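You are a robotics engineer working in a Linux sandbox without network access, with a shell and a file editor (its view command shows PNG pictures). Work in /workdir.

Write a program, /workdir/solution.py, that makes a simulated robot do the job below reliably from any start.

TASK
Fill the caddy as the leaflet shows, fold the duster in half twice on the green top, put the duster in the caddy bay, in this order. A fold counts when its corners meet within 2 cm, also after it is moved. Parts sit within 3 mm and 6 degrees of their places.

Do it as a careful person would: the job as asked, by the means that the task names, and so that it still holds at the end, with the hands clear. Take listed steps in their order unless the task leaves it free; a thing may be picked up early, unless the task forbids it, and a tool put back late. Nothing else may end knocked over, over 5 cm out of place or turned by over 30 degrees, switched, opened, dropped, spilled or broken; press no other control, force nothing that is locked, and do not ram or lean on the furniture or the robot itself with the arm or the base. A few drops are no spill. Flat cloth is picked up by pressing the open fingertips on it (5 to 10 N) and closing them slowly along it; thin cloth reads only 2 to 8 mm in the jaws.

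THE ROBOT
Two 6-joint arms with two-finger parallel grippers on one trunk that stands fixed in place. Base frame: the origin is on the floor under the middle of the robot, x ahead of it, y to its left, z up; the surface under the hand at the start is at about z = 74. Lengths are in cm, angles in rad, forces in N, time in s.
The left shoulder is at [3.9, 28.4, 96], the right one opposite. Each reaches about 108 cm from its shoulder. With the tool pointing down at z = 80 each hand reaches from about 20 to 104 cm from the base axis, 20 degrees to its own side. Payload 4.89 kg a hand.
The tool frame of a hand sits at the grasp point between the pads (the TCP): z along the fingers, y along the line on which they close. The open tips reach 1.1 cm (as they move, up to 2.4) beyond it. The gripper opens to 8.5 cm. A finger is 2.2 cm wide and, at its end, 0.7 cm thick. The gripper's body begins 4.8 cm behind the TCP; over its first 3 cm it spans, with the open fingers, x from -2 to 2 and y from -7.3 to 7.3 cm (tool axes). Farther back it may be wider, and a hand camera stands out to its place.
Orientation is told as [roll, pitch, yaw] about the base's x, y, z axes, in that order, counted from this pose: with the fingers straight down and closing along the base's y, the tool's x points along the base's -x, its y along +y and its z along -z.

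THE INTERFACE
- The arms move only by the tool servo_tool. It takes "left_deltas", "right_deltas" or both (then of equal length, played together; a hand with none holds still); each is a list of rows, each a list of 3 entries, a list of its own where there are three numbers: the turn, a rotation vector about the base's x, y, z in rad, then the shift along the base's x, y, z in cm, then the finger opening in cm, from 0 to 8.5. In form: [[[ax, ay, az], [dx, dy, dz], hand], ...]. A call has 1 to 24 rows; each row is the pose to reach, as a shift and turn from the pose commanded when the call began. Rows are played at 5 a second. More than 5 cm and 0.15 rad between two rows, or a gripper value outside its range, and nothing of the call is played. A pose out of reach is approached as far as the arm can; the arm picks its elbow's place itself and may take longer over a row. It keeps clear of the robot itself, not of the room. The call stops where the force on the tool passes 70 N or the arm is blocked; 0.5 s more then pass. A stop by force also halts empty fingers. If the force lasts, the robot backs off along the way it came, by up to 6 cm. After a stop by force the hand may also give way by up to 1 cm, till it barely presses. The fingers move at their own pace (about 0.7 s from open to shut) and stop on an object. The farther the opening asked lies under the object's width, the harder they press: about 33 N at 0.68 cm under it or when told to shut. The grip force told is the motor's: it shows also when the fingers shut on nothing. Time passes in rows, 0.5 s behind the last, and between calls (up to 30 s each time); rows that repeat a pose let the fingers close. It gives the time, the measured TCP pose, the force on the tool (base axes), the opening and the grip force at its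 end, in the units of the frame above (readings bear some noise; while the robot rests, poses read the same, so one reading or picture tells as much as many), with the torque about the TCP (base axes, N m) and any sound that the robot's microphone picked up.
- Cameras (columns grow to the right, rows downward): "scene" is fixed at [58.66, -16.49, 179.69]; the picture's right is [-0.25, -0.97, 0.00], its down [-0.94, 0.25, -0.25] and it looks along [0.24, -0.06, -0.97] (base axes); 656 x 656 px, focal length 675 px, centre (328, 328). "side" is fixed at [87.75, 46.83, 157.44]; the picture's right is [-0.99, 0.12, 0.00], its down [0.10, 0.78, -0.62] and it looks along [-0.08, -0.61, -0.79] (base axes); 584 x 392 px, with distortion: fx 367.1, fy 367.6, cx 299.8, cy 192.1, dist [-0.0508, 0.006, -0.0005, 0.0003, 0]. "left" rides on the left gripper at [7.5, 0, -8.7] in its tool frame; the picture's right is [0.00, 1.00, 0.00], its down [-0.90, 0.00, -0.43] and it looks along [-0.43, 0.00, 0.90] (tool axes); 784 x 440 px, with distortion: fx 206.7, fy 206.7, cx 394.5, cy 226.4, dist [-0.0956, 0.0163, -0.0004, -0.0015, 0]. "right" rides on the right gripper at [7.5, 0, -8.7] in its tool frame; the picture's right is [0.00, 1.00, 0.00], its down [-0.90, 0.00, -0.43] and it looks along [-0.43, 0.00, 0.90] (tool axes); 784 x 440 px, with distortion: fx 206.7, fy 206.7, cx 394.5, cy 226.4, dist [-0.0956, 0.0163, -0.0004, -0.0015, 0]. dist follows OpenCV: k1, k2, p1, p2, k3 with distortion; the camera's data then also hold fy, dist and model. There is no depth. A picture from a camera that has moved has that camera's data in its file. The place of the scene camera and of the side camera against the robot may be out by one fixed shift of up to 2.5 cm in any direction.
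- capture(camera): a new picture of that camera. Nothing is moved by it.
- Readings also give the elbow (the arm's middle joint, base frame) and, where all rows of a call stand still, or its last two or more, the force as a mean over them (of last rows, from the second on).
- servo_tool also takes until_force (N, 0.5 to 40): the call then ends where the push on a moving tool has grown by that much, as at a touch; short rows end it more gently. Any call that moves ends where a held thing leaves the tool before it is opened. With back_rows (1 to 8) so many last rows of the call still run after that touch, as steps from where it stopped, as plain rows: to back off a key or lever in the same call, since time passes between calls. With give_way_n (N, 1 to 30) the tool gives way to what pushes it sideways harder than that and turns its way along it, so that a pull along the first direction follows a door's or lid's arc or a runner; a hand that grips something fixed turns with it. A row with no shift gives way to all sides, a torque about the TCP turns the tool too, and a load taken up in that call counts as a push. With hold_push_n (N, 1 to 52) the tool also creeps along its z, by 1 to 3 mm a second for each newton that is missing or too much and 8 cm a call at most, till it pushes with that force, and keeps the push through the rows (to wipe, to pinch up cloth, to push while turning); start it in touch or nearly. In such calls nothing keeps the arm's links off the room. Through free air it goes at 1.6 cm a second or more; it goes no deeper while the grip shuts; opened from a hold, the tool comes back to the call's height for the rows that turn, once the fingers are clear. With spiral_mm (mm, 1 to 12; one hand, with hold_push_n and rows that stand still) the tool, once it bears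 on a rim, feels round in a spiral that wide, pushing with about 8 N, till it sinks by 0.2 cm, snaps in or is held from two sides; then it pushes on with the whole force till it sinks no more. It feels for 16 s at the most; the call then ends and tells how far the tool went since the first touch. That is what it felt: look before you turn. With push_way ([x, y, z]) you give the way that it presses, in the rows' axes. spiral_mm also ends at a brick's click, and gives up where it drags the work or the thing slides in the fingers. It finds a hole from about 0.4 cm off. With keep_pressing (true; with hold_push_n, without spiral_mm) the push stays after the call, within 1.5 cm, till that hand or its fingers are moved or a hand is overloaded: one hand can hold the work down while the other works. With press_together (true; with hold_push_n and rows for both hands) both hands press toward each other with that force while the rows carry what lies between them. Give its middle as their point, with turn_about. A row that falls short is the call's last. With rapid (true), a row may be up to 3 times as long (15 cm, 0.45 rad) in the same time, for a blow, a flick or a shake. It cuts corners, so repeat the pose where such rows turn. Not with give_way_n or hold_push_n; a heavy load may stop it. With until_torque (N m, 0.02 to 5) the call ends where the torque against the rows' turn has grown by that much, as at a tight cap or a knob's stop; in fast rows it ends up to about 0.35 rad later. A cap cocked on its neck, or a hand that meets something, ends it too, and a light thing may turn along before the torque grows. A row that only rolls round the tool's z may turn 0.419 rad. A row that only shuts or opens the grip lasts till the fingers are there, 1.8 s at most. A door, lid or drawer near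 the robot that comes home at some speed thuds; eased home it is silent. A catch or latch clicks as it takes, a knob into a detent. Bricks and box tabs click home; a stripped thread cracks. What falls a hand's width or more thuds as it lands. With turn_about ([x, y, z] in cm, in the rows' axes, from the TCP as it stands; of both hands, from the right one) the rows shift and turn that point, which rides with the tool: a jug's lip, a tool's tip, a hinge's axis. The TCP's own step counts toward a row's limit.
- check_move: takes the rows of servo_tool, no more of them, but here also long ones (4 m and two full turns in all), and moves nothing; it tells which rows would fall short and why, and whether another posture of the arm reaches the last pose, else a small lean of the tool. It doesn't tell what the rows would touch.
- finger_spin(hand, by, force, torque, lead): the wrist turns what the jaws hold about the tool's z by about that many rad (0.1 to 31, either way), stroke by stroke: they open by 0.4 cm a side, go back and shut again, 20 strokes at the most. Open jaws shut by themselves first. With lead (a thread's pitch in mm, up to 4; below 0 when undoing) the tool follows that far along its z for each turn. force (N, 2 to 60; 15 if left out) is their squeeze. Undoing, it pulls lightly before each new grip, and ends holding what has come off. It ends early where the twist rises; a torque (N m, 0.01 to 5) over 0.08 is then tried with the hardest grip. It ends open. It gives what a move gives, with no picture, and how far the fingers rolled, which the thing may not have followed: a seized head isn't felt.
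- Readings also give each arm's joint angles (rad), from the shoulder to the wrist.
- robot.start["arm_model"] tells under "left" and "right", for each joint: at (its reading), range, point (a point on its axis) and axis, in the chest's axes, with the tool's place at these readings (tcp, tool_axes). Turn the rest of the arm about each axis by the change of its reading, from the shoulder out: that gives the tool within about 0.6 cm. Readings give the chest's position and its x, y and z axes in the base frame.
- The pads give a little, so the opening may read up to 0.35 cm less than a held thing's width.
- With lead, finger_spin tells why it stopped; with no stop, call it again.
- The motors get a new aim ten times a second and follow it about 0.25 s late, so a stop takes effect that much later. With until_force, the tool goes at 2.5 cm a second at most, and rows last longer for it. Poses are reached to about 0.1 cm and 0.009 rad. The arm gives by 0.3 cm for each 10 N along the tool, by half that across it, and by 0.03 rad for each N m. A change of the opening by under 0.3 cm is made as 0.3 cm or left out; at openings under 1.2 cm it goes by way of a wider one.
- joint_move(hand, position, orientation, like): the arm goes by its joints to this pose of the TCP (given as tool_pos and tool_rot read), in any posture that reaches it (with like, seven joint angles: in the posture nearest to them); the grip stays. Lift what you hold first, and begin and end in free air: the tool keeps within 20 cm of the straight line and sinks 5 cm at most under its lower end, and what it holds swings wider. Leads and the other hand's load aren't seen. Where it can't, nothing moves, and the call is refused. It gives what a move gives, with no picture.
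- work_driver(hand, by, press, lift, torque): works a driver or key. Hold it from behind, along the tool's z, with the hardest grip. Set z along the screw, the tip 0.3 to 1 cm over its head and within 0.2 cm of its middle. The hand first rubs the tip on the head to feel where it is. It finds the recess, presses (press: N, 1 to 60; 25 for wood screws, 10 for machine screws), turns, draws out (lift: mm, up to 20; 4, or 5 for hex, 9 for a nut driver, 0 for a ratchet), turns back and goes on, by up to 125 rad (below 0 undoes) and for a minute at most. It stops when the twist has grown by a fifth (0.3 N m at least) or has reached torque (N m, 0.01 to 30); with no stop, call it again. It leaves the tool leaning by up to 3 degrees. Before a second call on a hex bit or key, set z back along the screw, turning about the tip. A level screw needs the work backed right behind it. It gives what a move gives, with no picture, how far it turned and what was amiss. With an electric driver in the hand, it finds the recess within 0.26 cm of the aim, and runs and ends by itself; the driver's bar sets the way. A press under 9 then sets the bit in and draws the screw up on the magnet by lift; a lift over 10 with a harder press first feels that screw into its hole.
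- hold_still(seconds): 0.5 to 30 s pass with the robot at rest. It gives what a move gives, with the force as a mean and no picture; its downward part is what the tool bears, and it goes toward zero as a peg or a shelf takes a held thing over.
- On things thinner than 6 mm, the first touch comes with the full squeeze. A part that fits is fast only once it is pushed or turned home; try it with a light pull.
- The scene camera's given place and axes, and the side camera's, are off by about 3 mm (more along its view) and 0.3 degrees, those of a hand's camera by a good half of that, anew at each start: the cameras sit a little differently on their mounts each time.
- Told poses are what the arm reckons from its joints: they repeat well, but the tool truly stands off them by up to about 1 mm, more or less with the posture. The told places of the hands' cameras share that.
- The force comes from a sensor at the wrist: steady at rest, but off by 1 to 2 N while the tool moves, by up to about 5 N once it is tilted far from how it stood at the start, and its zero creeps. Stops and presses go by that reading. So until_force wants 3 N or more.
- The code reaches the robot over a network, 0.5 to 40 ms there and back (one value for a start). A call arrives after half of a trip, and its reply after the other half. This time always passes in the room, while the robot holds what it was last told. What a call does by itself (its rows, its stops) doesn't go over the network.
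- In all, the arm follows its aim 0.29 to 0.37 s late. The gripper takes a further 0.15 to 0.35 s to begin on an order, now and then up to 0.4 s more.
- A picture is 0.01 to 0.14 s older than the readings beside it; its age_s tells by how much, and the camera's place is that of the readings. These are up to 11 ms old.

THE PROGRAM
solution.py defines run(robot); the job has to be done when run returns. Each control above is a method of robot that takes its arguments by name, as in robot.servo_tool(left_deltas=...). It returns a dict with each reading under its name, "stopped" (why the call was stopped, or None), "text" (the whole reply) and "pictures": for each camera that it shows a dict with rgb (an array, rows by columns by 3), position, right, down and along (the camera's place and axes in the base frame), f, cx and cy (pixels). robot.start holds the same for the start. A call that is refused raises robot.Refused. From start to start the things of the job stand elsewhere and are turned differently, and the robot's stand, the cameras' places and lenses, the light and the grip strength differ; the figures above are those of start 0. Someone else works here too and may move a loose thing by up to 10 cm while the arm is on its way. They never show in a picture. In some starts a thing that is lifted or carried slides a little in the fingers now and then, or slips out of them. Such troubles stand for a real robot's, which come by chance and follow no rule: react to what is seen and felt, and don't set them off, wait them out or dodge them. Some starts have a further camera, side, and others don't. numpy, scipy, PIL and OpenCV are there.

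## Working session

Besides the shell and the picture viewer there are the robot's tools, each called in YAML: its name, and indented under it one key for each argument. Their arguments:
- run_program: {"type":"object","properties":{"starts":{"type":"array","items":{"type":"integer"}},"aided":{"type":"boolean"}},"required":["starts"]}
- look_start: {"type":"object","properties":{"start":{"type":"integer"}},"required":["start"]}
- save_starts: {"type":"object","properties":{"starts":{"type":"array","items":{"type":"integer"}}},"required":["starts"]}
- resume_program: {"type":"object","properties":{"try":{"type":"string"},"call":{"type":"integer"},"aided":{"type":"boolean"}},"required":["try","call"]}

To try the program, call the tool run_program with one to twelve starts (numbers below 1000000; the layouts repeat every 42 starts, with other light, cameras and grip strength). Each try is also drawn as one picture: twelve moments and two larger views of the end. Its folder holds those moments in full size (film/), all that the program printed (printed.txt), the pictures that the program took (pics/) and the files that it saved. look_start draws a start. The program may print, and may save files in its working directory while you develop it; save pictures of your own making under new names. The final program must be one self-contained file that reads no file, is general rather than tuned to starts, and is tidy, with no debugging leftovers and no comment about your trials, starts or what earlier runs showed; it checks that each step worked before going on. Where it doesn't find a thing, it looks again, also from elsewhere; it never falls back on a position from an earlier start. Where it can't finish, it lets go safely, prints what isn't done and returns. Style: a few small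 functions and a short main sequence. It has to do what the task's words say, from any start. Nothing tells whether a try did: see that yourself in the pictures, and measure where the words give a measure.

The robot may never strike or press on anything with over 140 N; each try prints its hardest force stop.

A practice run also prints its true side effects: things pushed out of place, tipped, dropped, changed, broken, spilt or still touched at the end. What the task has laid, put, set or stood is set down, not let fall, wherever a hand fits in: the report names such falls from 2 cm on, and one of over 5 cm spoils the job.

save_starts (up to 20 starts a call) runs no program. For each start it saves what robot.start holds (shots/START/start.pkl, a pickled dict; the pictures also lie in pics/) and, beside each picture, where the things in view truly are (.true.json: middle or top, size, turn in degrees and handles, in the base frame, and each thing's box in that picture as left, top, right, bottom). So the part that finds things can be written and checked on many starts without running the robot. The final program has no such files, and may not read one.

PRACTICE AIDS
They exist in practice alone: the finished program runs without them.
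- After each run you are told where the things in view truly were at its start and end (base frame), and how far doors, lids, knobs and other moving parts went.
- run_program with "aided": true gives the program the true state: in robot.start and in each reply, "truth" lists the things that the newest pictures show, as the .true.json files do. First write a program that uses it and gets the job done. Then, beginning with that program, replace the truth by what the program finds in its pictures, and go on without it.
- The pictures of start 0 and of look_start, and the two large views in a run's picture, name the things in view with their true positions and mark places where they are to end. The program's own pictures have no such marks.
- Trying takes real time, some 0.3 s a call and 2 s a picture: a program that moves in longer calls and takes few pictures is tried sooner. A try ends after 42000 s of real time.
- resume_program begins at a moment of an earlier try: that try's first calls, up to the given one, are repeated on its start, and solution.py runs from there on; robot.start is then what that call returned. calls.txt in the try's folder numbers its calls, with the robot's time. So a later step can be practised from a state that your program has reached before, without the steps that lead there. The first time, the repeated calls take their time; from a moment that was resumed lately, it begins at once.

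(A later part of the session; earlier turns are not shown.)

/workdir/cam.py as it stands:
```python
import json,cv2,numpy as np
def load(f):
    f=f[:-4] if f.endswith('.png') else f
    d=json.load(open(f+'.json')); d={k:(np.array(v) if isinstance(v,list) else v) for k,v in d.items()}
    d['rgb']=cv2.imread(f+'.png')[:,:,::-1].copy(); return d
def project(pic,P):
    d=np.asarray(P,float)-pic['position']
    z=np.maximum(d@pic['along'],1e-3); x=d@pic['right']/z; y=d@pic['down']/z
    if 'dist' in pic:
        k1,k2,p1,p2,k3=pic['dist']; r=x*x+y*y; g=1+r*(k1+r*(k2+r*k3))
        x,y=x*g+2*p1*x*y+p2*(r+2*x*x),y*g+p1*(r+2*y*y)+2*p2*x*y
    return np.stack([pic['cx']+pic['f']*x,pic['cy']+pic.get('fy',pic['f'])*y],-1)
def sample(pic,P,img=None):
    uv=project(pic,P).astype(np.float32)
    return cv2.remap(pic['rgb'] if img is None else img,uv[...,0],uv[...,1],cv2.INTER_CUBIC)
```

```bash
cd /workdir && cat src/2_see.py
```

```text
# ---------------------------------------------------------------- seeing

# Brightness, red over green and blue over green (logarithms, counted from the green top's), and how far the ratios stray.
COLOURS = {
    'cyan': (-0.3, -1.0, 0.46, 0.25), 'magenta': (-0.2, 1.25, 0.7, 0.17), 'yellow': (-0.05, 0.34, -1.1, 0.2),
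    'black': (-0.9, 0.15, 0.14, 0.08), 'grey': (-0.1, 0.13, 0.12, 0.05), 'white': (0.2, 0.19, 0.09, 0.05),
    'green': (-0.7, -0.58, -0.3, 0.15), 'brown': (-0.8, 0.53, -0.11, 0.07), 'purple': (-0.7, 0.43, 0.7, 0.12),
    'red': (-0.5, 1.2, 0.06, 0.14), 'orange': (-0.3, 0.76, -0.34, 0.11), 'wood': (-0.1, 0.44, -0.16, 0.07),
    'glass': (-0.6, 0.0, 0.0, 0.08)}
LAYER = {colour: k + 1 for k, colour in enumerate(COLOURS)}
CLEAR_ROWS = 248    # the fingers hide the rest of a hand camera's picture
CIRCLE = toward(np.linspace(0, 2 * np.pi, 24, endpoint=False))


class View:
    """A hand camera's picture, freed of distortion and sorted by colour."""

    def __init__(self, picture):
        self.lens = np.array([[picture['f'], 0, picture['cx']], [0, picture['fy'], picture['cy']], [0, 0, 1]])
        self.place = picture['position']
        self.axes = np.array([picture['right'], picture['down'], picture['along']])
        rgb = cv2.undistort(picture['rgb'], self.lens, np.asarray(picture['dist']))[:CLEAR_ROWS]
        light = np.log(cv2.GaussianBlur(rgb.astype(np.float32), (0, 0), 0.7) + 12)
        shade = light @ np.float32([[1 / 3, 1, 0], [1 / 3, -1, -1], [1 / 3, 0, 1]])
        greenish = (shade[..., 1] < -0.12) & (shade[..., 2] < 0.03)
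        self.shade = shade - np.median(shade[greenish] if greenish.any() else shade[0], 0)
        self.likeness = np.float32([np.zeros(rgb.shape[:2])] + [self.like(*colour) for colour in COLOURS.values()])

    def like(self, brightness, red, blue, stray):
        """From -1 to 1: how much each pixel looks like a colour rather than like the top or anything else."""
        colour, weights = np.float32([brightness, red, blue]), np.float32([0.15, 1, 1])
        alike = 3 - length((self.shade - colour) / np.float32([0.3, stray, stray]))
        share = self.shade @ (weights ** 2 * colour) / np.sum((weights * colour) ** 2)
        return np.clip(np.minimum(alike, 4 * share - 2), -1, 1)

    def remounted(self, error):
        """The view with its camera shifted and turned in its own axes."""
        view = copy(self)
        view.place = self.place + error[:3] @ self.axes
        view.axes = Rot.from_rotvec(error[3:]).as_matrix() @ self.axes
        return view

    def pixels(self, points):
        seen = (points - self.place) @ self.axes.T @ self.lens.T
        return seen[..., :2] / np.maximum(seen[..., 2:], 1.0)

    def points(self, pixels, height):
        rays = np.c_[pixels, np.ones(len(pixels))] @ np.linalg.inv(self.lens).T @ self.axes
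        return self.place + rays * (TOP + height - self.place[2]) / np.minimum(rays[:, 2:], -0.01)

    def patches(self, colours, height):
        """The places of part-sized patches of these colours, supposing that they are at this height."""
        mask = self.likeness[[LAYER[colour] for colour in colours]].max(0) > 0
        _, _, stats, middles = cv2.connectedComponentsWithStats(mask.astype(np.uint8))
        places, sizes = self.points(middles[1:], height), stats[1:, cv2.CC_STAT_AREA]
        areas = sizes * ((places - self.place) @ self.axes[2] / self.lens[0, 0]) ** 2
        return places[(sizes > 8) & (areas > 1.5) & (areas < 90) & (length(places - self.place) < 65)]

    def outline(self, likeness, height):
        """The border of the largest patch: points 0.25 apart, anticlockwise from above. None if it is small."""
        mask = cv2.resize(likeness, None, fx=2, fy=2) > 0
        borders = cv2.findContours(mask.astype(np.uint8), cv2.RETR_EXTERNAL, cv2.CHAIN_APPROX_NONE)[0]
        if max(map(cv2.contourArea, borders), default=0) < 2000:
            return None
        border = self.points(max(borders, key=cv2.contourArea)[:, 0] / 2 - 0.25, height)[:, :2]
        border = gaussian_filter1d(border, 2, axis=0, mode='wrap')[::1 if area_of(border) > 0 else -1]
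        along = np.r_[0, np.cumsum(length(np.diff(border, axis=0)))]
        return np.stack([np.interp(np.arange(0, along[-1], 0.25), along, values) for values in border.T], 1)

    def duster(self, height=0.2):
        return self.outline(self.likeness[LAYER['orange']], height)

    def match(self, pieces):
        """Paints convex pieces, (points, colour), over the picture; gives their summed likeness and their area."""
        drawn = [(self.pixels(points), colour) for points, colour in pieces]
        extent = np.vstack([uv for uv, _ in drawn])
        (u0, v0), (u1, v1) = np.clip([extent.min(0), extent.max(0) + 2], 0, self.shade.shape[1::-1]).astype(int)
        layers = np.zeros((1, v1 - v0, u1 - u0), np.uint8)
        if not layers.size:
            return np.zeros(2)
        for uv, colour in drawn:
            cv2.fillConvexPoly(layers[0], cv2.convexHull(np.int32((uv - [u0, v0]) * 16)), LAYER[colour], cv2.LINE_8, 4)
        return np.array([np.take_along_axis(self.likeness[:, v0:v1, u0:u1], layers, 0).sum(), np.count_nonzero(layers)])


def area_of(outline):
    return cross2(outline, np.roll(outline, -1, 0)).sum() / 2


def best_near(score, start, steps):
    """The numbers near `start` that score highest."""
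    shift = np.zeros(len(start))
    for size in (1, 0.3):
        options = dict(initial_simplex=np.vstack([shift, shift + size * np.eye(len(start))]), xatol=0.02, fatol=np.inf)
        shift = minimize(lambda p: -score(start + p * steps), shift, method='Nelder-Mead', options=options).x
    return start + shift * steps


def front_edge(view):
    """How far ahead the green top begins."""
    border = view.outline(0.11 - length(view.shade[..., 1:]), 0)
    x = border[abs(border[:, 1] - view.place[1]) < 14, 0]
    return np.median(x[x < np.percentile(x, 5) + 1])


# ---------------------------------------------------------------- the caddy and its parts

# hole: in the caddy's axes; width: in the jaws; grip: the fingertips' height; bands: (height, radius, colour) from the foot up
Part = namedtuple('Part', 'name hole width grip bands')
Spot = namedtuple('Spot', 'foot axis')

PARTS = [   # in the leaflet's order
    *(Part(colour + ' ink pot', (x, -7.2), 3.2, 2.3, ((0, 1.6, 'glass'), (0.4, 1.6, colour), (4.2, 1.6, colour)))
      for colour, x in (('cyan', -7.8), ('magenta', -2.6), ('yellow', 2.6), ('black', 7.8))),
    Part('magnifier', (-8.3, -13.5), 4.0, 2.1,
         ((0, 2, 'grey'), (1.8, 2, 'black'), (3.4, 1.97, 'black'), (3.5, 1.65, 'black'), (4.8, 1.65, 'black'))),
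    Part('dropper bottle', (-3.5, -13.5), 2.6, 2.3,
         ((0, 1.3, 'white'), (1.6, 1.3, 'green'), (3.3, 1.3, 'white'), (4, 1.3, 'white'), (4.6, 0.78, 'green'),
          (6, 0.78, 'green'), (7, 0.3, 'green'))),
    Part('dabber', (0.3, -13.5), 1.7, 2.6,
         tuple((z, r, 'brown') for z, r in ((0, 1.1), (1.4, 1.1), (1.5, 0.65), (3.9, 0.65), (4, 0.85), (5.2, 0.85)))),
    Part('crayon', (3.9, -13.5), 1.6, 2.1, tuple((z, r, 'purple') for z, r in ((0, 0.78), (3.6, 0.78), (4.6, 0.3)))),
    Part('stamp', (8.4, -13.5), 2.5, 2.6,
         tuple((z, r, 'red') for z, r in ((0, 1.8), (1.5, 1.8), (1.6, 0.75), (3.4, 0.75), (3.5, 1.25), (5, 1.25))))]
CADDY_CORNERS = [(x, y) for x in (-11, 11) for y in (-17, 17)]
BAY, BAY_SIDE = (0, 6.1), 20.2
FLOOR, RIM = 0.8, 2.2       # heights in the caddy


def tall(part):
    return part.bands[-1][0]


def middle(part, spot):
    return spot.foot + spot.axis * tall(part) / 2


def stands(spot):
    return spot.axis[2] > 0.96


def on_caddy(caddy, xy):
    """A place given in the caddy's own axes; the caddy is (x, y, turn)."""
    return caddy[:2] + turned(xy, caddy[2])


def level(xy, height):
    return np.c_[xy, np.full(len(xy), TOP + height)]


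def match_caddy(views, caddy):
    pieces = [(np.vstack([level(on_caddy(caddy, CADDY_CORNERS), height) for height in (0, RIM)]), 'wood')]
    for pot in PARTS[:4]:
        for radius, colour in ((2.2, pot.bands[1][2]), (1.65, 'wood')):
            pieces.append((level(on_caddy(caddy, pot.hole + radius * CIRCLE), RIM), colour))
    return sum(view.match(pieces) for view in views)


def find_caddy(views, last=None):
    """The caddy, sought where it was and by pairs of its coloured rings. None if it isn't in view."""
    guesses = [] if last is None else [last]
    for view in views:
        rings = [(pot.hole, place[:2]) for pot in PARTS[:3] for place in view.patches([pot.bands[1][2]], 3)]
        for (first, p), (second, q) in combinations(rings, 2):
            if first != second and abs(length(q - p) - (second[0] - first[0])) < 2:
                guesses.append(np.r_[p - turned(first, angle_of(q - p)), angle_of(q - p)])
    if not guesses:
        return None

    def score(caddy):
        return match_caddy(views, caddy)[0]
    caddy = best_near(score, max(guesses, key=score), [0.6, 0.6, 0.04])
    likeness, area = match_caddy(views, caddy)
    log('   caddy?', caddy, likeness / max(area, 1), area) if likeness < 0.5 * area or area < 8000 else None
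    return caddy if area > 5000 and likeness > 0.4 * area else None


def mounting_error(views, caddy):
    """The camera's shift and turn that make views from different sides agree about the caddy."""
    usual = np.repeat([0.15, 0.003], 3)

    def score(p):
        return match_caddy([view.remounted(p[:6]) for view in views], p[6:])[0] - 5 * np.sum((p[:6] / usual) ** 2)
    return best_near(score, np.r_[np.zeros(6), caddy], np.r_[usual, 0.15, 0.15, 0.005])[:6]


def match_part(views, part, spot, grow=0.0):
    across = unit(np.cross(spot.axis, [0.6, 0.7, 0.1]))
    ring = CIRCLE @ [across, np.cross(spot.axis, across)]
    ends = grow * np.linspace(-1, 1, len(part.bands))
    rims = [spot.foot + (z + end) * spot.axis + (radius + grow) * ring for (z, radius, _), end in zip(part.bands, ends)]
    pieces = [(np.vstack(rims[k:k + 2]), band[2]) for k, band in enumerate(part.bands[:-1])]
    return sum(view.match(pieces if (view.place - middle(part, spot)) @ spot.axis > 0 else pieces[::-1]) for view in views)


def quality(views, part, spot):
    """Near 1 where the part's colours fill its outline and end there."""
    (inner, _), (outer, area) = (match_part(views, part, spot, grow) for grow in (0, 0.7))
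    return (2 * inner - outer) / (area + 100)


def fit_upright(views, part, xy, height):
    def spot(p):
        return Spot(np.r_[p, TOP + height], UP)
    return spot(best_near(lambda p: match_part(views, part, spot(p))[0], xy, [0.5, 0.5]))


def fit_freely(views, part, guess):
    sideways = np.linalg.svd([guess.axis])[2][1:]

    def spot(p):
        axis = unit(guess.axis + p[3:] @ sideways)
        return Spot(p[:3] - axis * tall(part) / 2, axis)
    start = np.r_[middle(part, guess), 0, 0]
    return spot(best_near(lambda p: match_part(views, part, spot(p))[0], start, [0.5, 0.5, 1, 0.3, 0.3]))


def find_part(views, part, caddy, near=None):
    """Where a part stands or lies, if it is in view (and within reach of a push or a fall from `near`)."""
    colours = [colour for _, _, colour in part.bands if colour != 'glass']
    places = [place for view in views for place in view.patches(colours, 2.5)
              if near is None or length(place[:2] - near[:2]) < 13]
    axes = [UP] + [np.r_[way, 0] for way in CIRCLE[::3]]
    guesses = [Spot(place - axis * tall(part) / 2, axis) for place in places for axis in axes]
    guesses.sort(key=lambda spot: -quality(views, part, spot))
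    fits = [fit_freely(views, part, guess) for guess in guesses[:4]]
    for place in [middle(part, spot)[:2] for spot in fits[:2]]:
        on_it = np.all(abs(turned(place - caddy[:2], -caddy[2])) < [11, 17])
        fits += [fit_upright(views, part, place, height) for height in ((FLOOR, RIM) if on_it else (0,))]
    rated = [(quality(views, part, spot) + 0.08 * (spot.axis is UP), spot) for spot in fits]
    rating, spot = max(rated, key=lambda pair: pair[0], default=(0, None))
    keep_fit(part, rated, near)  #D
    return spot if rating > 0.4 else None
```

```bash
cd /workdir && cat src/3_fill.py && cat src/0_debug.py
```

```text
class Bench:
    """What has been seen of the workplace."""
    front = caddy = None
    duster = np.array([75.0, 25.0])

    def __init__(self):
        self.spots = {}

    def hole(self, part):
        return on_caddy(self.caddy, part.hole)

    def see_caddy(self, views):
        caddy = find_caddy(views, self.caddy)
        self.caddy = self.caddy if caddy is None else caddy
        return caddy is not None

    def is_seated(self, part):
        spot = self.spots.get(part)
        return (spot is not None and stands(spot) and spot.foot[2] < TOP + (FLOOR + RIM) / 2
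                and length(spot.foot[:2] - self.hole(part)) < 0.5)

    def posts(self, without):
        """The other parts as upright cylinders: x, y, radius, top."""
        rows = [(*spot.foot[:2], part.bands[0][1], spot.foot[2] + tall(part)) if stands(spot) else
                (*middle(part, spot)[:2], tall(part) / 2, spot.foot[2] + part.bands[0][1])
                for part, spot in self.spots.items() if spot is not None and part != without]
        return np.array(rows + [(*self.duster, 10, TOP + 3)])

    def free_place(self, part):
        """A place on the top that both hands reach, as far as may be from everything else."""
        places = np.array([(self.front + dx, y) for dx in range(7, 21, 2) for y in range(-16, 10, 2)])
        posts = self.posts(part)
        from_parts = (length(places[:, None] - posts[:, :2]) - posts[:, 2]).min(1)
        from_caddy = length(np.maximum(abs(turned(places - self.caddy[:2], -self.caddy[2])) - [11, 17], 0))
        return places[np.argmax(np.minimum(from_parts, from_caddy))]


def survey(arms, bench, shift=0.0):
    """Looks over the whole top for the caddy and the parts; gives the views."""
    views = []
    for hand, stations in (('left', [14]), ('right', [-10, -32, -54])):
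        arms.park_other(hand)
        views += [arms.look(hand, pose([74 + shift, y + shift], 28, np.pi / 2)) for y in stations]
    if bench.see_caddy(views):
        bench.spots.update({part: find_part(views, part, bench.caddy) for part in PARTS if not bench.is_seated(part)})
    return views


def get_bearings(arms, bench):
    """Finds everything, and sets the right camera true by the caddy."""
    for shift in (0, 6, -6):
        views = survey(arms, bench, shift)
        if bench.caddy is None:
            continue
        block = on_caddy(bench.caddy, (0, -9))
        close = [arms.look('right', pose(block, 12, heading('right', block) + turn)) for turn in (1.3, 0, -1.3)]
        if bench.see_caddy(close):
            arms.mounting['right'] = mounting_error(close, bench.caddy)
            bench.front = np.median([front_edge(view.remounted(arms.mounting['right'])) for view in views[1:]])
            heap = views[0].duster(1.5)
            bench.duster = bench.duster if heap is None else heap.mean(0)
            log('bearings', bench.front, bench.caddy, bench.duster, arms.mounting['right'] * [1, 1, 1, 57, 57, 57])
            return
    raise Stuck('the caddy was not found')


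def look_closely(arms, hand, place):
    """Two views of a place, from its left and its right."""
    arms.park_other(hand)
    if arms.at(hand)[2] > TOP + 20:
        arms.move({hand: pose(place[:2], 22, heading(hand, place))})
    way = heading(hand, place)
    stations = [pose(place[:2] + turned([1, side], way), 12, way) for side in (7, -7)]
    return [arms.look(hand, q) for q in sorted(stations, key=lambda q: length(q[:2] - arms.at(hand)[:2]))]


# ---------------------------------------------------------------- filling the caddy

LEANS = np.radians([0, 10, 20, 30, 40])
Grasp = namedtuple('Grasp', 'room pose')


def clearance(q, gap, posts):
    """The least distance from a hand, taken as a set of balls, to the posts."""
    balls = [(0, 0, -7.5, 3.2), (0, 0, -14, 4.5), (7.5, 0, -9.5, 2.5)]
    for side in (-1, 1):
        balls += [(x, side * (gap / 2 + 0.35), z, 0.5) for x in (-0.7, 0.7) for z in (1.9, 0.8, -0.3, -1.4)]
        balls += [(0, side * (gap / 2 + 1.2), -2.4, 1.4), (0, side * (gap / 2 + 1.8), -4.8, 1.8)]
    balls = np.array(balls)
    tcp, axes = tool_of(q)
    centres = (tcp + balls[:, :3] @ axes.T)[:, None]
    beside, above = length(centres[..., :2] - posts[:, :2]) - posts[:, 2], centres[..., 2] - posts[:, 3]
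    return np.min(np.hypot(np.maximum(beside, 0), np.maximum(above, 0)) - balls[:, 3:])


def best_grasp(hand, xy, height, lean, gap, posts, yaws=None):
    """The roll with most room for a hand whose pads are at `xy` and whose fingertips' lowest edge is at `height`."""
    ahead = heading(hand, xy)
    grasps = [Grasp(-np.inf, None)]
    for yaw in ahead + (np.radians(range(-100, 101, 5)) if yaws is None else wrap(np.array(yaws) - ahead)):
        q = pose(xy + np.sin(lean) * toward(yaw), height + 1.1 * abs(np.sin(lean)), yaw, lean * toward(yaw))
        if in_reach(hand, q) and in_reach(hand, moved(q, dz=8)):
            grasps.append(Grasp(min(clearance(q, gap, posts), 1.2) - 0.15 * abs(yaw - ahead) - 0.4 * abs(lean), q))
    return max(grasps, key=lambda grasp: grasp.room)


def take_part(arms, hand, part, q):
    """Grips a part and lifts it clear of the others."""
    arms.move({hand: np.r_[q[:2], TOP + 11, q[3:]]}, grip=part.width + 1.6)
    if not arms.move({hand: q}, step=1.0, until_force=8):
        arms.lift([hand], 0.3)
    if arms.at(hand)[2] < q[2] + 1.5:
        arms.set_grip([hand], part.width - 0.7, 4)
        log('   grip', arms.opening(hand)) if abs(arms.opening(hand) - part.width) > 0.2 else None
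        return arms.opening(hand) > part.width - 0.5 and arms.lift([hand], 8.5, step=3)
    return False


def lower_part(arms, hand, q):
    """Lowers the held part till it touches; tells whether it came down to the pose."""
    if arms.move({hand: moved(q, dz=2.8)}, step=3, settle=1):
        arms.move({hand: moved(q, dz=-1.2)}, step=0.3, until_force=10)
    return arms.at(hand)[2] < q[2] + 0.7


def leave_part(arms, hand, part):
    arms.set_grip([hand], part.width + 0.9)
    arms.lift([hand], max(1, TOP + 12 - arms.at(hand)[2]), step=3)


def over_hole(bench, part, lean):
    return best_grasp('right', bench.hole(part), FLOOR + part.grip, lean, part.width + 0.9, bench.posts(part))


def insert(arms, bench, part, lean):
    """Carries the held part to its hole, sights the caddy once more and sets the part in."""
    for _ in range(3):
        q, hole = over_hole(bench, part, lean).pose, bench.hole(part)
        if q is None or not arms.move({'right': moved(q, dz=8)}, step=3.5, settle=2):
            return
        if bench.see_caddy([arms.look('right')]) and length(bench.hole(part) - hole) < 1.5:
            break
    q = moved(q, *(bench.hole(part) - hole))
    if not lower_part(arms, 'right', q) and arms.opening('right') > part.width - 0.5:
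        arms.set_grip(['right'], part.width - 0.7, hold_push_n=12, spiral_mm=4, **DOWNWARD)
        log('   spiral', (arms.at('right') - q)[:3])


def plan_standing(bench, hand, part):
    """The grasp of a standing part, its lean, and the pose that sets it down within better reach, if it needs that."""
    foot, posts, gap = bench.spots[part].foot, bench.posts(part), part.width + 1.6
    picks = {lean: best_grasp(hand, foot[:2], foot[2] - TOP + part.grip, lean, gap, posts) for lean in LEANS}
    room = {lean: min(picks[lean].room, over_hole(bench, part, lean).room) for lean in LEANS}
    lean = max(LEANS, key=room.get)
    if hand == 'right' and (room[lean] > -0.4 or length(foot[:2] - bench.free_place(part)) < 3):
        return picks[lean].pose, lean, None
    lean = max(LEANS, key=lambda lean: picks[lean].room)
    return picks[lean].pose, lean, best_grasp(hand, bench.free_place(part), part.grip, lean, gap, posts).pose


def plan_fallen(bench, hand, part):
    """Stands a fallen part up by a quarter turn of the hand, or first lays it where there is room for that."""
    spot, posts, gap = bench.spots[part], bench.posts(part), part.width + 1.6
    radius, along, free = part.bands[0][1], angle_of(spot.axis), bench.free_place(part)
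    held = spot.foot + (part.grip + 1) * spot.axis
    low = max(0.2, radius - 1.3)
    pick = best_grasp(hand, held[:2], low, -0.87, gap, posts, [along])
    if pick.room > -0.5 and middle(part, spot)[2] < TOP + radius + 0.5 and abs(spot.axis[2]) < 0.3:
        return pick.pose, None, best_grasp(hand, free, part.grip - 0.3, 0.7, gap, posts).pose
    height = max(low, held[2] - TOP - 1.2)
    picks = [best_grasp(hand, held[:2], height, lean, gap, posts, [along, along + np.pi]) for lean in LEANS[:3]]
    q = max(picks, key=lambda grasp: grasp.room).pose
    if q is None:
        return None, None, None
    lean = q[4:] @ toward(q[3])
    turns = [q[3] - along + heading(hand, free) + turn for turn in np.linspace(-2, 2, 9)]
    return q, None, best_grasp(hand, free, low, lean, gap, posts, turns).pose


def advance(arms, bench, hand, part):
    """Takes a part to its hole, or to a place and attitude from which it can go there."""
    pick, lean, aside = (plan_standing if stands(bench.spots[part]) else plan_fallen)(bench, hand, part)
    log('  ', hand, 'pick', pick, 'aside', aside) if lean is None or aside is not None else None
    if pick is None or (lean is None and aside is None):
        return
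    if take_part(arms, hand, part, pick):
        if aside is None:
            insert(arms, bench, part, lean)
        elif arms.move({hand: moved(aside, dz=10)}, step=3.5):
            lower_part(arms, hand, aside)
    bench.spots[part] = Spot(np.r_[arms.at(hand)[:2], TOP], UP)
    leave_part(arms, hand, part)


def seat(arms, bench, part):
    """Works on a part till it is seen to sit in its hole."""
    for attempt in range(16):
        if bench.spots.get(part) is None:
            survey(arms, bench, attempt % 3 * 4 - 4)
            continue
        place = middle(part, bench.spots[part])
        far = {hand: length(place[:2] - BASES[hand][:2]) for hand in HANDS}
        hand = 'right' if far['right'] < max(far['left'], 98) else 'left'
        views = look_closely(arms, hand, place)
        if length(place[:2] - bench.caddy[:2]) < 20:
            bench.see_caddy(views)
        bench.spots[part] = find_part(views, part, bench.caddy, place)
        if bench.is_seated(part):
            return
        if bench.spots[part] is not None and length(middle(part, bench.spots[part]) - place) < 4:
            advance(arms, bench, hand, part)
    raise Stuck(f'the {part.name} is not in its hole')


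def fill_caddy(arms, bench):
    for part in PARTS:
        seat(arms, bench, part)
    views = look_closely(arms, 'right', on_caddy(bench.caddy, (0, -10)))
    bench.see_caddy(views)
    for part in PARTS:
        bench.spots[part] = find_part(views, part, bench.caddy, bench.hole(part))
    for part in PARTS:
        if not bench.is_seated(part):
            seat(arms, bench, part)

import pickle as _pickle
_LOG = open('log.txt', 'w'); _KEEP = []; _T = {}
_NAMES = dict(zip([p.name for p in PARTS], ['cyan ink pot','magenta ink pot','yellow ink pot','black ink pot','stand magnifier','dropper bottle','small dabber','marking crayon','round proof stamp']))
def log(*a):
    print(*[np.round(x, 2).tolist() if isinstance(x, (np.ndarray, float)) else x for x in a], file=_LOG, flush=True)
def keep(reply, hand):
    _T.update({t['name']: t for t in reply.get('truth', [])}); _T['t'] = reply.get('t')
    _KEEP.append(1)
    _pickle.dump(dict(pic=reply['pictures'][hand], truth=reply.get('truth'), hand=hand, t=reply.get('t')), open('k%03d.pkl' % len(_KEEP), 'wb'))
def keep_fit(part, rated, near):
    r, s = max(rated, key=lambda p: p[0], default=(0, None)); t = _T.get(_NAMES[part.name])
    e = None if s is None or t is None else middle(part, s) - t['centre']
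    bad = s is None or r < 0.55 or s.axis is not UP or (e is not None and length(e) > (0.6 if near is None else 0.2))
    log('  fit' + ('!' if bad else ''), len(_KEEP), part.name, 'far' if near is None else 'near', r, s and s.foot, s and (s.axis is UP or s.axis), 'err', e, t and t['tilt'])
def note(tag, c=None):
    d = _T.get('duster'); own = d and np.array(d['own_corners'])
    log(tag, 'k', len(_KEEP), 't', _T.get('t'), own, d and d['lies_open'])
    _T.setdefault('notes', []).append(dict(tag=tag, k=len(_KEEP), c=c, own=own)); _pickle.dump(_T['notes'], open('notes.pkl', 'wb'))
```

```bash
cd /workdir && cat cl.py
```

```text
OVERHANG = 2.8
BITE = 0.5      # fingertips short of the table's edge
LEAN = 0.85
PRESS = dict(push_way=[0, 0, -1])

def rise(gap):
    """How much shorter the fingers are when open."""
    return 5.67 - np.sqrt(32.5 - (gap / 2 - 0.6) ** 2)

def slide(b, h, start, way, path, gap=8.0):
    """Presses two fingertips on the cloth, turns `way` to the front on the path's first leg and slides on."""
    turn = -angle_of(way)
    yaw = heading(h, start) - turn / 2
    yaw += wrap(2 * (angle_of(way) + np.pi / 2 - yaw)) / 2
    at = lambda z: {h: pose(start, z - rise(gap), yaw)}
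    b.move(at(10), at(2.0), grip=gap)
    b.move(at(0.5), at(0.5), step=0.7, until_force=3)
    b.set_grip([h], gap, 3, hold_push_n=5, **PRESS)
    for end in path:
        b.move({h: np.r_[end, b.at(h)[2], yaw + turn, 0, 0]}, step=1.2, hold_push_n=5, **PRESS)
    b.shift([h], [0, 0, 8])

def opened(q, gap):
    """Row that opens a leaning hand while its lower fingertip stays in place."""
    axes = tool_of(q)[1]
    return q + np.r_[axes[:, 1] * np.sign(axes[2, 1]) * gap / 2 + axes[:, 2] * rise(gap), 0, 0, 0], gap

def edge_pose(h, xy, height, lean, splay):
    """A hand that holds the cloth's edge between its faces, its camera outward."""
    axes = Rot.from_euler('zxy', [-SIGN[h] * np.pi / 2, -SIGN[h] * splay, -lean]).as_matrix() @ DOWN
    return pose_of(np.r_[xy, TOP + height], axes, 0)

def take_at_edge(b, W, spots, splay=0.0):
    """spots: hand -> y"""
    row = lambda out, z, gap: {h: opened(edge_pose(h, [W['x'] - BITE - out - splay, y], z, LEAN, splay), gap) for h, y in spots.items()}
    at = lambda out, z: {h: q for h, (q, _) in row(out, z, 7).items()}
    b.move(at(2, 10), at(3.8, 3), grip=7.0)
    b.move(at(3.8, -3), at(0.5, -3.3), at(0.5, -3.3), at(0.4, 0.5), step=1.2)
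    b.play([row(0, 0.6, g) for g in (6, 5, 4, 3, 2, 1, 0, 0)])
    for h in spots:
        log('   took', h, b.at(h), b.opening(h), b.state[h + '_wrist_force'], b.state[h + '_gripper_force'])

def trailing_corner(b, W, h, guess):
    pic = b.look(h); own = truth_log(b, '   look')
    c = outline(pic, W['caddy'])
    W.setdefault('views', []).append(dict(pic=pic, own=own, c=c, tag='trail'))
    c = c[(c[:, 0] < c[:, 0].min() + 6)]
    inward = SIGN[h] * (SIGN[h] * c[:, 1]).max() - c[:, 1]
    x = np.median(c[(abs(inward) > 2) & (abs(inward) < 5), 0])
    y = np.median(c[(c[:, 0] > x + 1.5) & (abs(inward) < 3), 1])
    log('   corner', h, np.array([x, y]))
    return np.array([x, y])

def fold(b, W, q, length):
    x = W['x']; side = 29.3; inset = 1.7
    corner = {'left': q[3], 'right': q[2]}
    splay = 0.25 if q[3][1] - q[2][1] < 22 else 0.0
    take_at_edge(b, W, {h: p[1] - SIGN[h] * inset for h, p in corner.items()}, splay)
    depth = x - splay - (q[:2, 0].mean() - length) + 0.6; log('   depth', depth)
    hold = {h: np.array([depth, -SIGN[h] * inset]) for h, p in corner.items()}
    end = {h: np.array([x + 4, p[1]]) for h, p in corner.items()}
    at = lambda s, z, lean: {h: edge_pose(h, end[h] + hold[h] + [s, 0], z, lean, splay) for h in HANDS}
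    hang = side - OVERHANG
    b.move(at(-4, 10, 0.8), at(1, 24, 0.2), at(-2, hang + 4, 0), at(-2, hang + 4, 0), step=3)
    b.move(at(-10, hang + 4, 0), at(-10, hang + 4, 0), at(-10, 20, 0), at(6, 12, -0.2), at(22, 7, -0.2), step=3)
    r = side / 2 - OVERHANG
    arc = lambda t, lean: at(r + r * np.cos(t), 1.0 + 0.9 * r * np.sin(t), lean)
    b.move(arc(1.2, -0.1), arc(1.57, 0), arc(1.9, 0.2), arc(1.9, 0.2), step=3)
    end = {h: trailing_corner(b, W, h, end[h]) for h in HANDS}
    b.move(arc(2.4, 0.5), arc(2.75, 0.65), arc(np.pi, 0.75), arc(np.pi, 0.75), step=2)
    b.look('left'); truth_log(b, '   down')
    b.play([{h: opened(b.at(h), 2.4) for h in HANDS}] * 4)
    b.move(*[{h: b.at(h) + [0, SIGN[h] * dy, dz, 0, 0, 0] for h in HANDS} for dy, dz in ((3.5, 0), (4.5, 4), (5, 12))], step=1.2)

def to_edge(b, W, near, way, back, over, tag):
    """Slides the cloth so that `near` overhangs the front edge, with `way` pointing ahead."""
    b.move({'left': pose([W['x'] + 12, W['y'] + 34], 20)})
    slide(b, 'right', near + back * way, way, [[W['x'] + back + d, W['y']] for d in (3, -over)])
    q = square(view(b, W, tag)); log(q)
    return q

def carry(b, W, y):
    h = 'right'; c = W['caddy']; a = np.radians(c['yaw'])
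    bay = np.array(c['centre'][:2]) + turned([0, 6.1], a)
    take_at_edge(b, W, {h: y})
    e = min((toward(a + np.pi / 4 + k * np.pi / 2) for k in range(4)), key=lambda e: e @ toward(heading(h, bay)))
    yaw = np.pi / 2 + wrap(angle_of(-e))
    A = b.at(h)
    b.move({h: A + [3, 0, 8, 0, -0.2, 0]}, *[{h: A + [9, 0, 27, 0, -0.85, 0]}] * 3, step=3)
    snap(b, 'left', b.at(h)[:3] - [0, 0, 9], 'up')
    at = lambda d, z, lean: {h: pose(bay + d * e, z, yaw, -lean * e)}
    b.move(at(-10, 28, 0), at(-10, 28, 0), step=3.5)
    b.move(at(-10, 18.5, 0), at(-4, 15, 0.3), at(4, 8, 0.55), at(7, 2.6, 0.65), at(7, 2.6, 0.65), step=2)
    snap(b, 'right', b.at(h)[:3], 'down')
    b.play([{h: opened(b.at(h), 2.0)}] * 4)
    b.move(at(9.5, 4.8, 0.65), at(10, 16, 0.3), step=1.5)
    b.move(*[{h: pose(bay + [3, 0], 20)}] * 2, grip=8.5)
    snap(b, 'right', [*bay, TOP], 'end')
```

```bash
cd /workdir && cat cvis.py && cat flat.py && cat dev.py && cat showv.py && cat rep.sh
```

```text
SIDE = 30.0
INSET = 3.4

def project(pic, points):
    d = np.asarray(points, float) - pic['position']
    z = np.maximum(d @ pic['along'], 1e-3)
    x, y = d @ pic['right'] / z, d @ pic['down'] / z
    k1, k2, p1, p2, k3 = pic.get('dist', np.zeros(5))
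    r = np.minimum(x * x + y * y, 9.0)
    g = 1 + r * (k1 + r * (k2 + r * k3))
    return np.stack([pic['cx'] + pic['f'] * (x * g + 2 * p1 * x * y + p2 * (r + 2 * x * x)),
                     pic['cy'] + pic.get('fy', pic['f']) * (y * g + p1 * (r + 2 * y * y) + 2 * p2 * x * y)], -1)

def outline(pic, caddy, z=TOP + 0.2, res=0.125):
    x, y = np.meshgrid(np.arange(40, 115, res), np.arange(-50, 65, res), indexing='ij')
    uv = project(pic, np.stack([x, y, np.full_like(x, z)], -1)).astype(np.float32)
    im = cv2.remap(cv2.GaussianBlur(pic['rgb'], (0, 0), 0.7), uv[..., 0], uv[..., 1], cv2.INTER_LINEAR).astype(float)
    m = ((im[..., 0] - im[..., 1]) > 0.14 * (im[..., 0] + im[..., 1]) + 4)
    a = np.radians(caddy['yaw']); dx, dy = x - caddy['centre'][0], y - caddy['centre'][1]
    m &= (abs(dx * np.cos(a) + dy * np.sin(a)) > 12.5) | (abs(dy * np.cos(a) - dx * np.sin(a)) > 18.5)
    m = cv2.morphologyEx(m.astype(np.uint8), cv2.MORPH_OPEN, np.ones((2, 2)))
    c = max(cv2.findContours(m, cv2.RETR_EXTERNAL, cv2.CHAIN_APPROX_NONE)[0], key=cv2.contourArea)[:, 0, ::-1] * res + [40, -50]
    c = gaussian_filter1d(c, 1.5, axis=0, mode='wrap')
    if cv2.contourArea(c.astype(np.float32), True) < 0:
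        c = c[::-1]
    c = np.vstack([c, c[:1]])
    s = np.r_[0, np.cumsum(np.linalg.norm(np.diff(c, axis=0), axis=1))]
    t = np.arange(0, s[-1], 0.25)
    return np.stack([np.interp(t, s, c[:, 0]), np.interp(t, s, c[:, 1])], 1)

def tips(c):
    a, b = unit(np.roll(c, -14, 0) - np.roll(c, -3, 0)), unit(np.roll(c, 14, 0) - np.roll(c, 3, 0))
    ang = np.arctan2(cross2(a, b), (a * b).sum(1)) % (2 * np.pi)
    a2, b2 = unit(np.roll(c, -10, 0) - c), unit(np.roll(c, 10, 0) - c)
    sharp = np.arctan2(cross2(a2, b2), (a2 * b2).sum(1)) % (2 * np.pi)
    idx = np.flatnonzero((sharp == minimum_filter1d(sharp, 21, mode='wrap')) & (sharp < 2.5))
    return [dict(i=i, p=c[i], u=unit(a2[i] + b2[i]), angle=ang[i]) for i in idx]

def pairs(c, T):
    out = []
    for a in T:
        for b in T:
            d = np.linalg.norm(b['p'] - a['p'])
            run = np.roll(c, -a['i'], 0)[:(b['i'] - a['i']) % len(c) + 1]
            if not 22 < d < 38:
                continue
            off = cross2(unit(b['p'] - a['p']), run - a['p'])
            bow = max(-off.min(), 0.6 * off.max())
            if bow < 3.5:
                cost = 0.3 * abs(d - SIDE + 0.7) + 0.7 * bow + 2 * sum(max(t['angle'] - 1.6, 0.3 * (1.5 - t['angle']), 0) for t in (a, b))
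                out.append((cost, a, b))
    return sorted(out, key=lambda t: t[0])


def square(c):
    """Corners (far left, far right, near right, near left) of the rectangle fitted to an outline."""
    step = np.roll(c, -8, 0) - np.roll(c, 8, 0)
    facing = np.arctan2(step[:, 1], step[:, 0]) - np.pi / 2
    turn = np.angle(np.exp(4j * facing).sum()) / 4
    turn += np.median(wrap(4 * (facing - turn))) / 4
    ways = [turn + k * np.pi / 2 for k in range(4)]
    far, left, near, right = (np.median(c[abs(wrap(facing - a)) < 0.6] @ toward(a)) * toward(a) for a in ways)
    return np.array([far + left, far + right, near + right, near + left])

def corner_of(quad, k):
    quad = quad[:, :2]
    return quad[k], unit(unit(quad[(k + 1) % 4] - quad[k]) + unit(quad[k - 1] - quad[k]))

def truth_log(b, tag):
    d = b.truth and b.thing('duster')
    if d: log(tag, 't', b.state['t'], np.array(d['own_corners']), 'open', d['lies_open'])
    return d and np.array(d['own_corners'])

def view(b, W, tag):
    b.move(*[{'left': pose([W['x'] + 20, W['y'] + 3], 32), 'right': pose([W['x'] + 5, W['y'] - 38], 24)}] * 2, grip=8.5)
    pic = b.look('left'); own = truth_log(b, tag)
    c = outline(pic, W['caddy'])
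    W.setdefault('views', []).append(dict(pic=pic, own=own, c=c, tag=tag))
    import pickle; pickle.dump(W, open('views.pkl', 'wb'))
    return c

def pinch_pose(h, tip):
    """Pose on the table just inside a tip of the cloth, closing across it as far as the arm's reach allows."""
    p = tip['p'] + INSET * tip['u']
    ahead = heading(h, p)
    turn = wrap(2 * (angle_of(tip['u']) - ahead)) / 2
    yaws = [(ahead + np.clip(turn, -most, most), lean) for lean, most in ((0, 1.6), (0.15, 1.0), (0.3, 0.8), (0.45, 0.6), (0.6, 0.4))]
    return next((q for q in (pose(p, 1.1 * np.sin(lean), yaw, lean * toward(yaw)) for yaw, lean in yaws) if in_reach(h, q)), None)

def up(q, by):
    return q + [0, 0, by, 0, 0, 0]

def pinch(b, spots):
    b.move({h: up(q, 16) for h, q in spots.items()})
    hands = list(spots)
    for gap in (3.8, 5.0):
        at = lambda z: {h: up(spots[h], z) for h in hands}
        b.move(at(3), at(1.8), grip=gap)
        for h in hands:
            b.move({h: up(spots[h], -0.8)}, step=0.45, until_force=4)
        b.set_grip(hands, gap, 2, hold_push_n=7, **PRESS)
        b.play([{h: (b.at(h), g) for h in hands} for g in (*np.linspace(gap, 0, 6), 0)], hold_push_n=7, **PRESS)
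        log('   pinch', [(h, b.at(h)[:3].round(1).tolist(), b.opening(h)) for h in hands])
        hands = [h for h in hands if b.opening(h) < 0.08]
        if not hands:
            return True
    return False

def let_go(b, hands):
    b.set_grip(hands, 3.5, 3)
    b.shift(hands, [0, 0, 12])

def trail(b, W, tip):
    h = next(h for h in HANDS if pinch_pose(h, tip) is not None)
    if h == 'right':
        b.move({'left': pose([W['x'] + 5, W['y'] + 38], 24)})
    if pinch(b, {h: pinch_pose(h, tip)}):
        at = lambda dy, z: {h: pose([W['x'] + 18, W['y'] + dy], z, heading(h, np.array([W['x'] + 18, W['y']])))}
        b.move({h: up(b.at(h), 25)}, at(-10, 42), at(-15, 42))
        b.move(at(12, 10), at(24, 2), step=4)
    let_go(b, [h])

def spread(b, W, first, second):
    options = [{h: pinch_pose(h, t) for h, t in zip(HANDS, pair)} for pair in ((first, second), (second, first))]
    options = [o for o in options if all(q is not None for q in o.values())]
    if not options:
        return False
    spots = min(options, key=lambda o: sum(np.linalg.norm(q[:3] - BASES[h]) ** 4 for h, q in o.items()))
    if pinch(b, spots):
        here = (spots['left'] + spots['right'])[:2] / 2
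        span = spots['left'][:2] - here
        turn = wrap(np.pi / 2 - angle_of(span))
        span *= 1 - 0.3 / np.linalg.norm(span)
        at = lambda xy, z, k=1: {h: pose(xy + SIGN[h] * turned(span, k * turn), z, q[3] + k * turn) for h, q in spots.items()}
        front = np.array([W['x'], W['y']])
        b.move(at(here, 10, 0), *[at(here + (front + [8, 0] - here) * k, 10 + 22 * min(1, 1.5 * k), k) for k in (0.33, 0.66, 1)])
        b.move(*[at(front + [dx, 0], z) for dx, z in ((-5, 31), (-5, 20), (12, 12), (25, 4.5), (31, 1.5))], step=3)
        log('   laid', [b.opening(h) for h in HANDS])
    let_go(b, HANDS)
    return True

def flatten(b, W, n=6):
    held = []
    for k in range(n):
        c = view(b, W, 'step %d' % k)
        T = tips(c); area = cv2.contourArea(c.astype(np.float32))
        stale = lambda t: any(np.linalg.norm(t['p'] - p) < 7 for p in held)
        Q = sorted(((cost + 1.5 * (stale(s) + stale(t)), s, t) for cost, s, t in pairs(c, T)), key=lambda q: q[0])
        log('   area', area, 'pairs', [(round(q[0], 1), q[1]['p'].round(1).tolist(), q[2]['p'].round(1).tolist()) for q in Q[:2]])
        if area > 0.92 * 29.3 ** 2:
            return True
        if any(spread(b, W, *q[1:]) for q in Q if q[0] < 5):
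            held = [b.at(h)[:2] for h in HANDS]
        else:
            t = max(T, key=lambda t: np.linalg.norm(t['p'] - c.mean(0)) - 4 * t['angle'] - 5 * stale(t))
            log('   trail', t['p'])
            trail(b, W, t)
            held = []
    view(b, W, 'end')
import os,pickle,glob,sys,time
_d=os.getcwd(); os.chdir('/tmp'); exec(''.join(open(f).read() for f in sorted(glob.glob('/workdir/src/[1-4]*.py'))+['/workdir/src/0_debug.py'])); os.chdir(_d)
NAMES=list(_NAMES.values())
np.set_printoptions(precision=2,suppress=True,linewidth=170)
def load(s): return pickle.load(open(f'data/{s}.pkl','rb'))
def K(run,k): return pickle.load(open(glob.glob(f'runs/{run}')[0]+'/k%03d.pkl'%k,'rb'))
STARTS=sorted(int(os.path.basename(f)[:-4]) for f in glob.glob('data/*.pkl'))
import sys,pickle,glob,numpy as np,cv2
from cam import sample
sys.path.insert(0,'.')
import os; os.chdir('/tmp'); exec(open('/workdir/arms.py').read()+open('/workdir/cvis.py').read()); os.chdir('/workdir')
rows=[]; res=float(os.environ.get('RES',0.2)); H=int(48/res); Wd=int(54/res)
for d in sys.argv[1:]:
    W=pickle.load(open(d+'/views.pkl','rb')); row=[]
    for v in W['views']:
        c0=np.array([W['x']+20,(v['c'][:,1].max()+v['c'][:,1].min())/2])
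        u,w=np.meshgrid(27-np.arange(Wd)*res,24-np.arange(H)*res)
        im=sample(v['pic'],np.stack([c0[0]+w,c0[1]+u,0*u+74.2],-1))[:,:,::-1].copy()
        px=lambda m:(int((27-(m[1]-c0[1]))/res),int((24-(m[0]-c0[0]))/res))
        T=tips(v['c']); Q=pairs(v['c'],T)
        if Q: cv2.line(im,px(Q[0][1]['p']),px(Q[0][2]['p']),(255,255,0),1); cv2.putText(im,'%.1f'%Q[0][0],(3,28),0,.45,(255,255,0))
        for t in T: cv2.circle(im,px(t['p']),4,(0,255,255),1)
        if v['own'] is not None:
            for i,m in enumerate(v['own']): cv2.circle(im,px(m),2,(255,0,0),-1); cv2.putText(im,str(i),px(m),0,.45,(255,255,255))
        cv2.putText(im,d.split('_')[-1]+' '+v['tag'],(3,12),0,.45,(0,255,255)); row.append(im)
    rows.append(row)
n=min(7,max(map(len,rows))); rows=[r[i:i+n] for r in rows for i in range(0,len(r),n)]
cv2.imwrite('v/m.png',np.vstack([np.hstack(r+[r[0]*0]*(n-len(r))) for r in rows]))
#!/bin/bash
cd /workdir; d=$(ls -d runs/* | tail -1); cut -c1-${C:-200} $d/log.txt; cat $d/printed.txt | tail -8 | cut -c1-200; RES=${RES:-0.2} python showv.py $d; [ -f $d/study.png ] && python st.py $d; tail -1 $d/calls.txt
```

```bash
cd /workdir && ls runs | tail -22 && RES=0.25 python showv.py runs/028_* && python -c "
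import cv2; print(cv2.imread('v/m.png').shape)"; cat old/cl_027.py | tail -40 | head -0; tail -45 exp.py
```

```text
015_start6
016_start6
017_start6
018_start6
019_start6
020_start6
021_start6
022_start6
023_start6
024_start6
025_start6
026_start6
027_start6
028_start0
028_start14
028_start15
028_start17
028_start18
028_start3
028_start7
028_start9
029_start6
(1536, 1296, 3)

def crop2(pic, p, w=30, h=48, res=0.2):
    z = np.array(p) - pic['position']; z[2] = 0; x = unit(np.cross(z, [0, 0, 1.0]))
    u, v = np.meshgrid(np.arange(-w / 2, w / 2, res), np.arange(-h / 2, h / 2, res))
    uv = project(pic, p + u[..., None] * x - v[..., None] * [0, 0, 1.0]).astype(np.float32)
    return cv2.remap(pic['rgb'], uv[..., 0], uv[..., 1], cv2.INTER_CUBIC)[:, :, ::-1].copy()

def run(robot):
    b = Arms(robot)
    W = dict(x=52.0, y=8.8, caddy=dict(centre=[72.4, -32.6], yaw=178))
    q = square(view(b, W, 'begin'))
    q = to_edge(b, W, (q[2] + q[3]) / 2, unit(q[0] + q[1] - q[2] - q[3]), 7.5, OVERHANG, 'edge')
    h = 'right'
    take_at_edge(b, W, {h: q[2][1] + 1.7})
    p = np.array([62, 2.0])
    b.move({h: edge_pose(h, [58, -2], 15, 0.6, 0.3)}, {h: edge_pose(h, p, 44, 0, 0.7)}, step=3)
    b.move({'left': pose([62, 30], 24, -1.57, (0, -1.1))})
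    for k in range(5):
        q = edge_pose(h, p, 44, 0, 0.7)
        q = pose(p, 44, q[3] - 0.6 * k, turned(q[4:], -0.6 * k))
        b.move(*[{h: q}] * 6)
        IMS.append(crop2(b.look('left'), np.r_[p, TOP + 23])); truth_log(b, 'hang')
    cv2.imwrite('study.png', np.hstack(IMS))
    b.move({'left': pose([62, 45], 24)})
    at = lambda dx, z, lean: {h: edge_pose(h, [52 + dx, 6], z, lean, 0.7)}
    b.move(at(8, 44, 0), at(-4, 44, 0), at(-4, 30, 0), at(-4, 16, 0), at(12, 8, -0.2), at(38, 3, -0.3), step=3)
    let_go(b, [h])
    view(b, W, 'laid')
```

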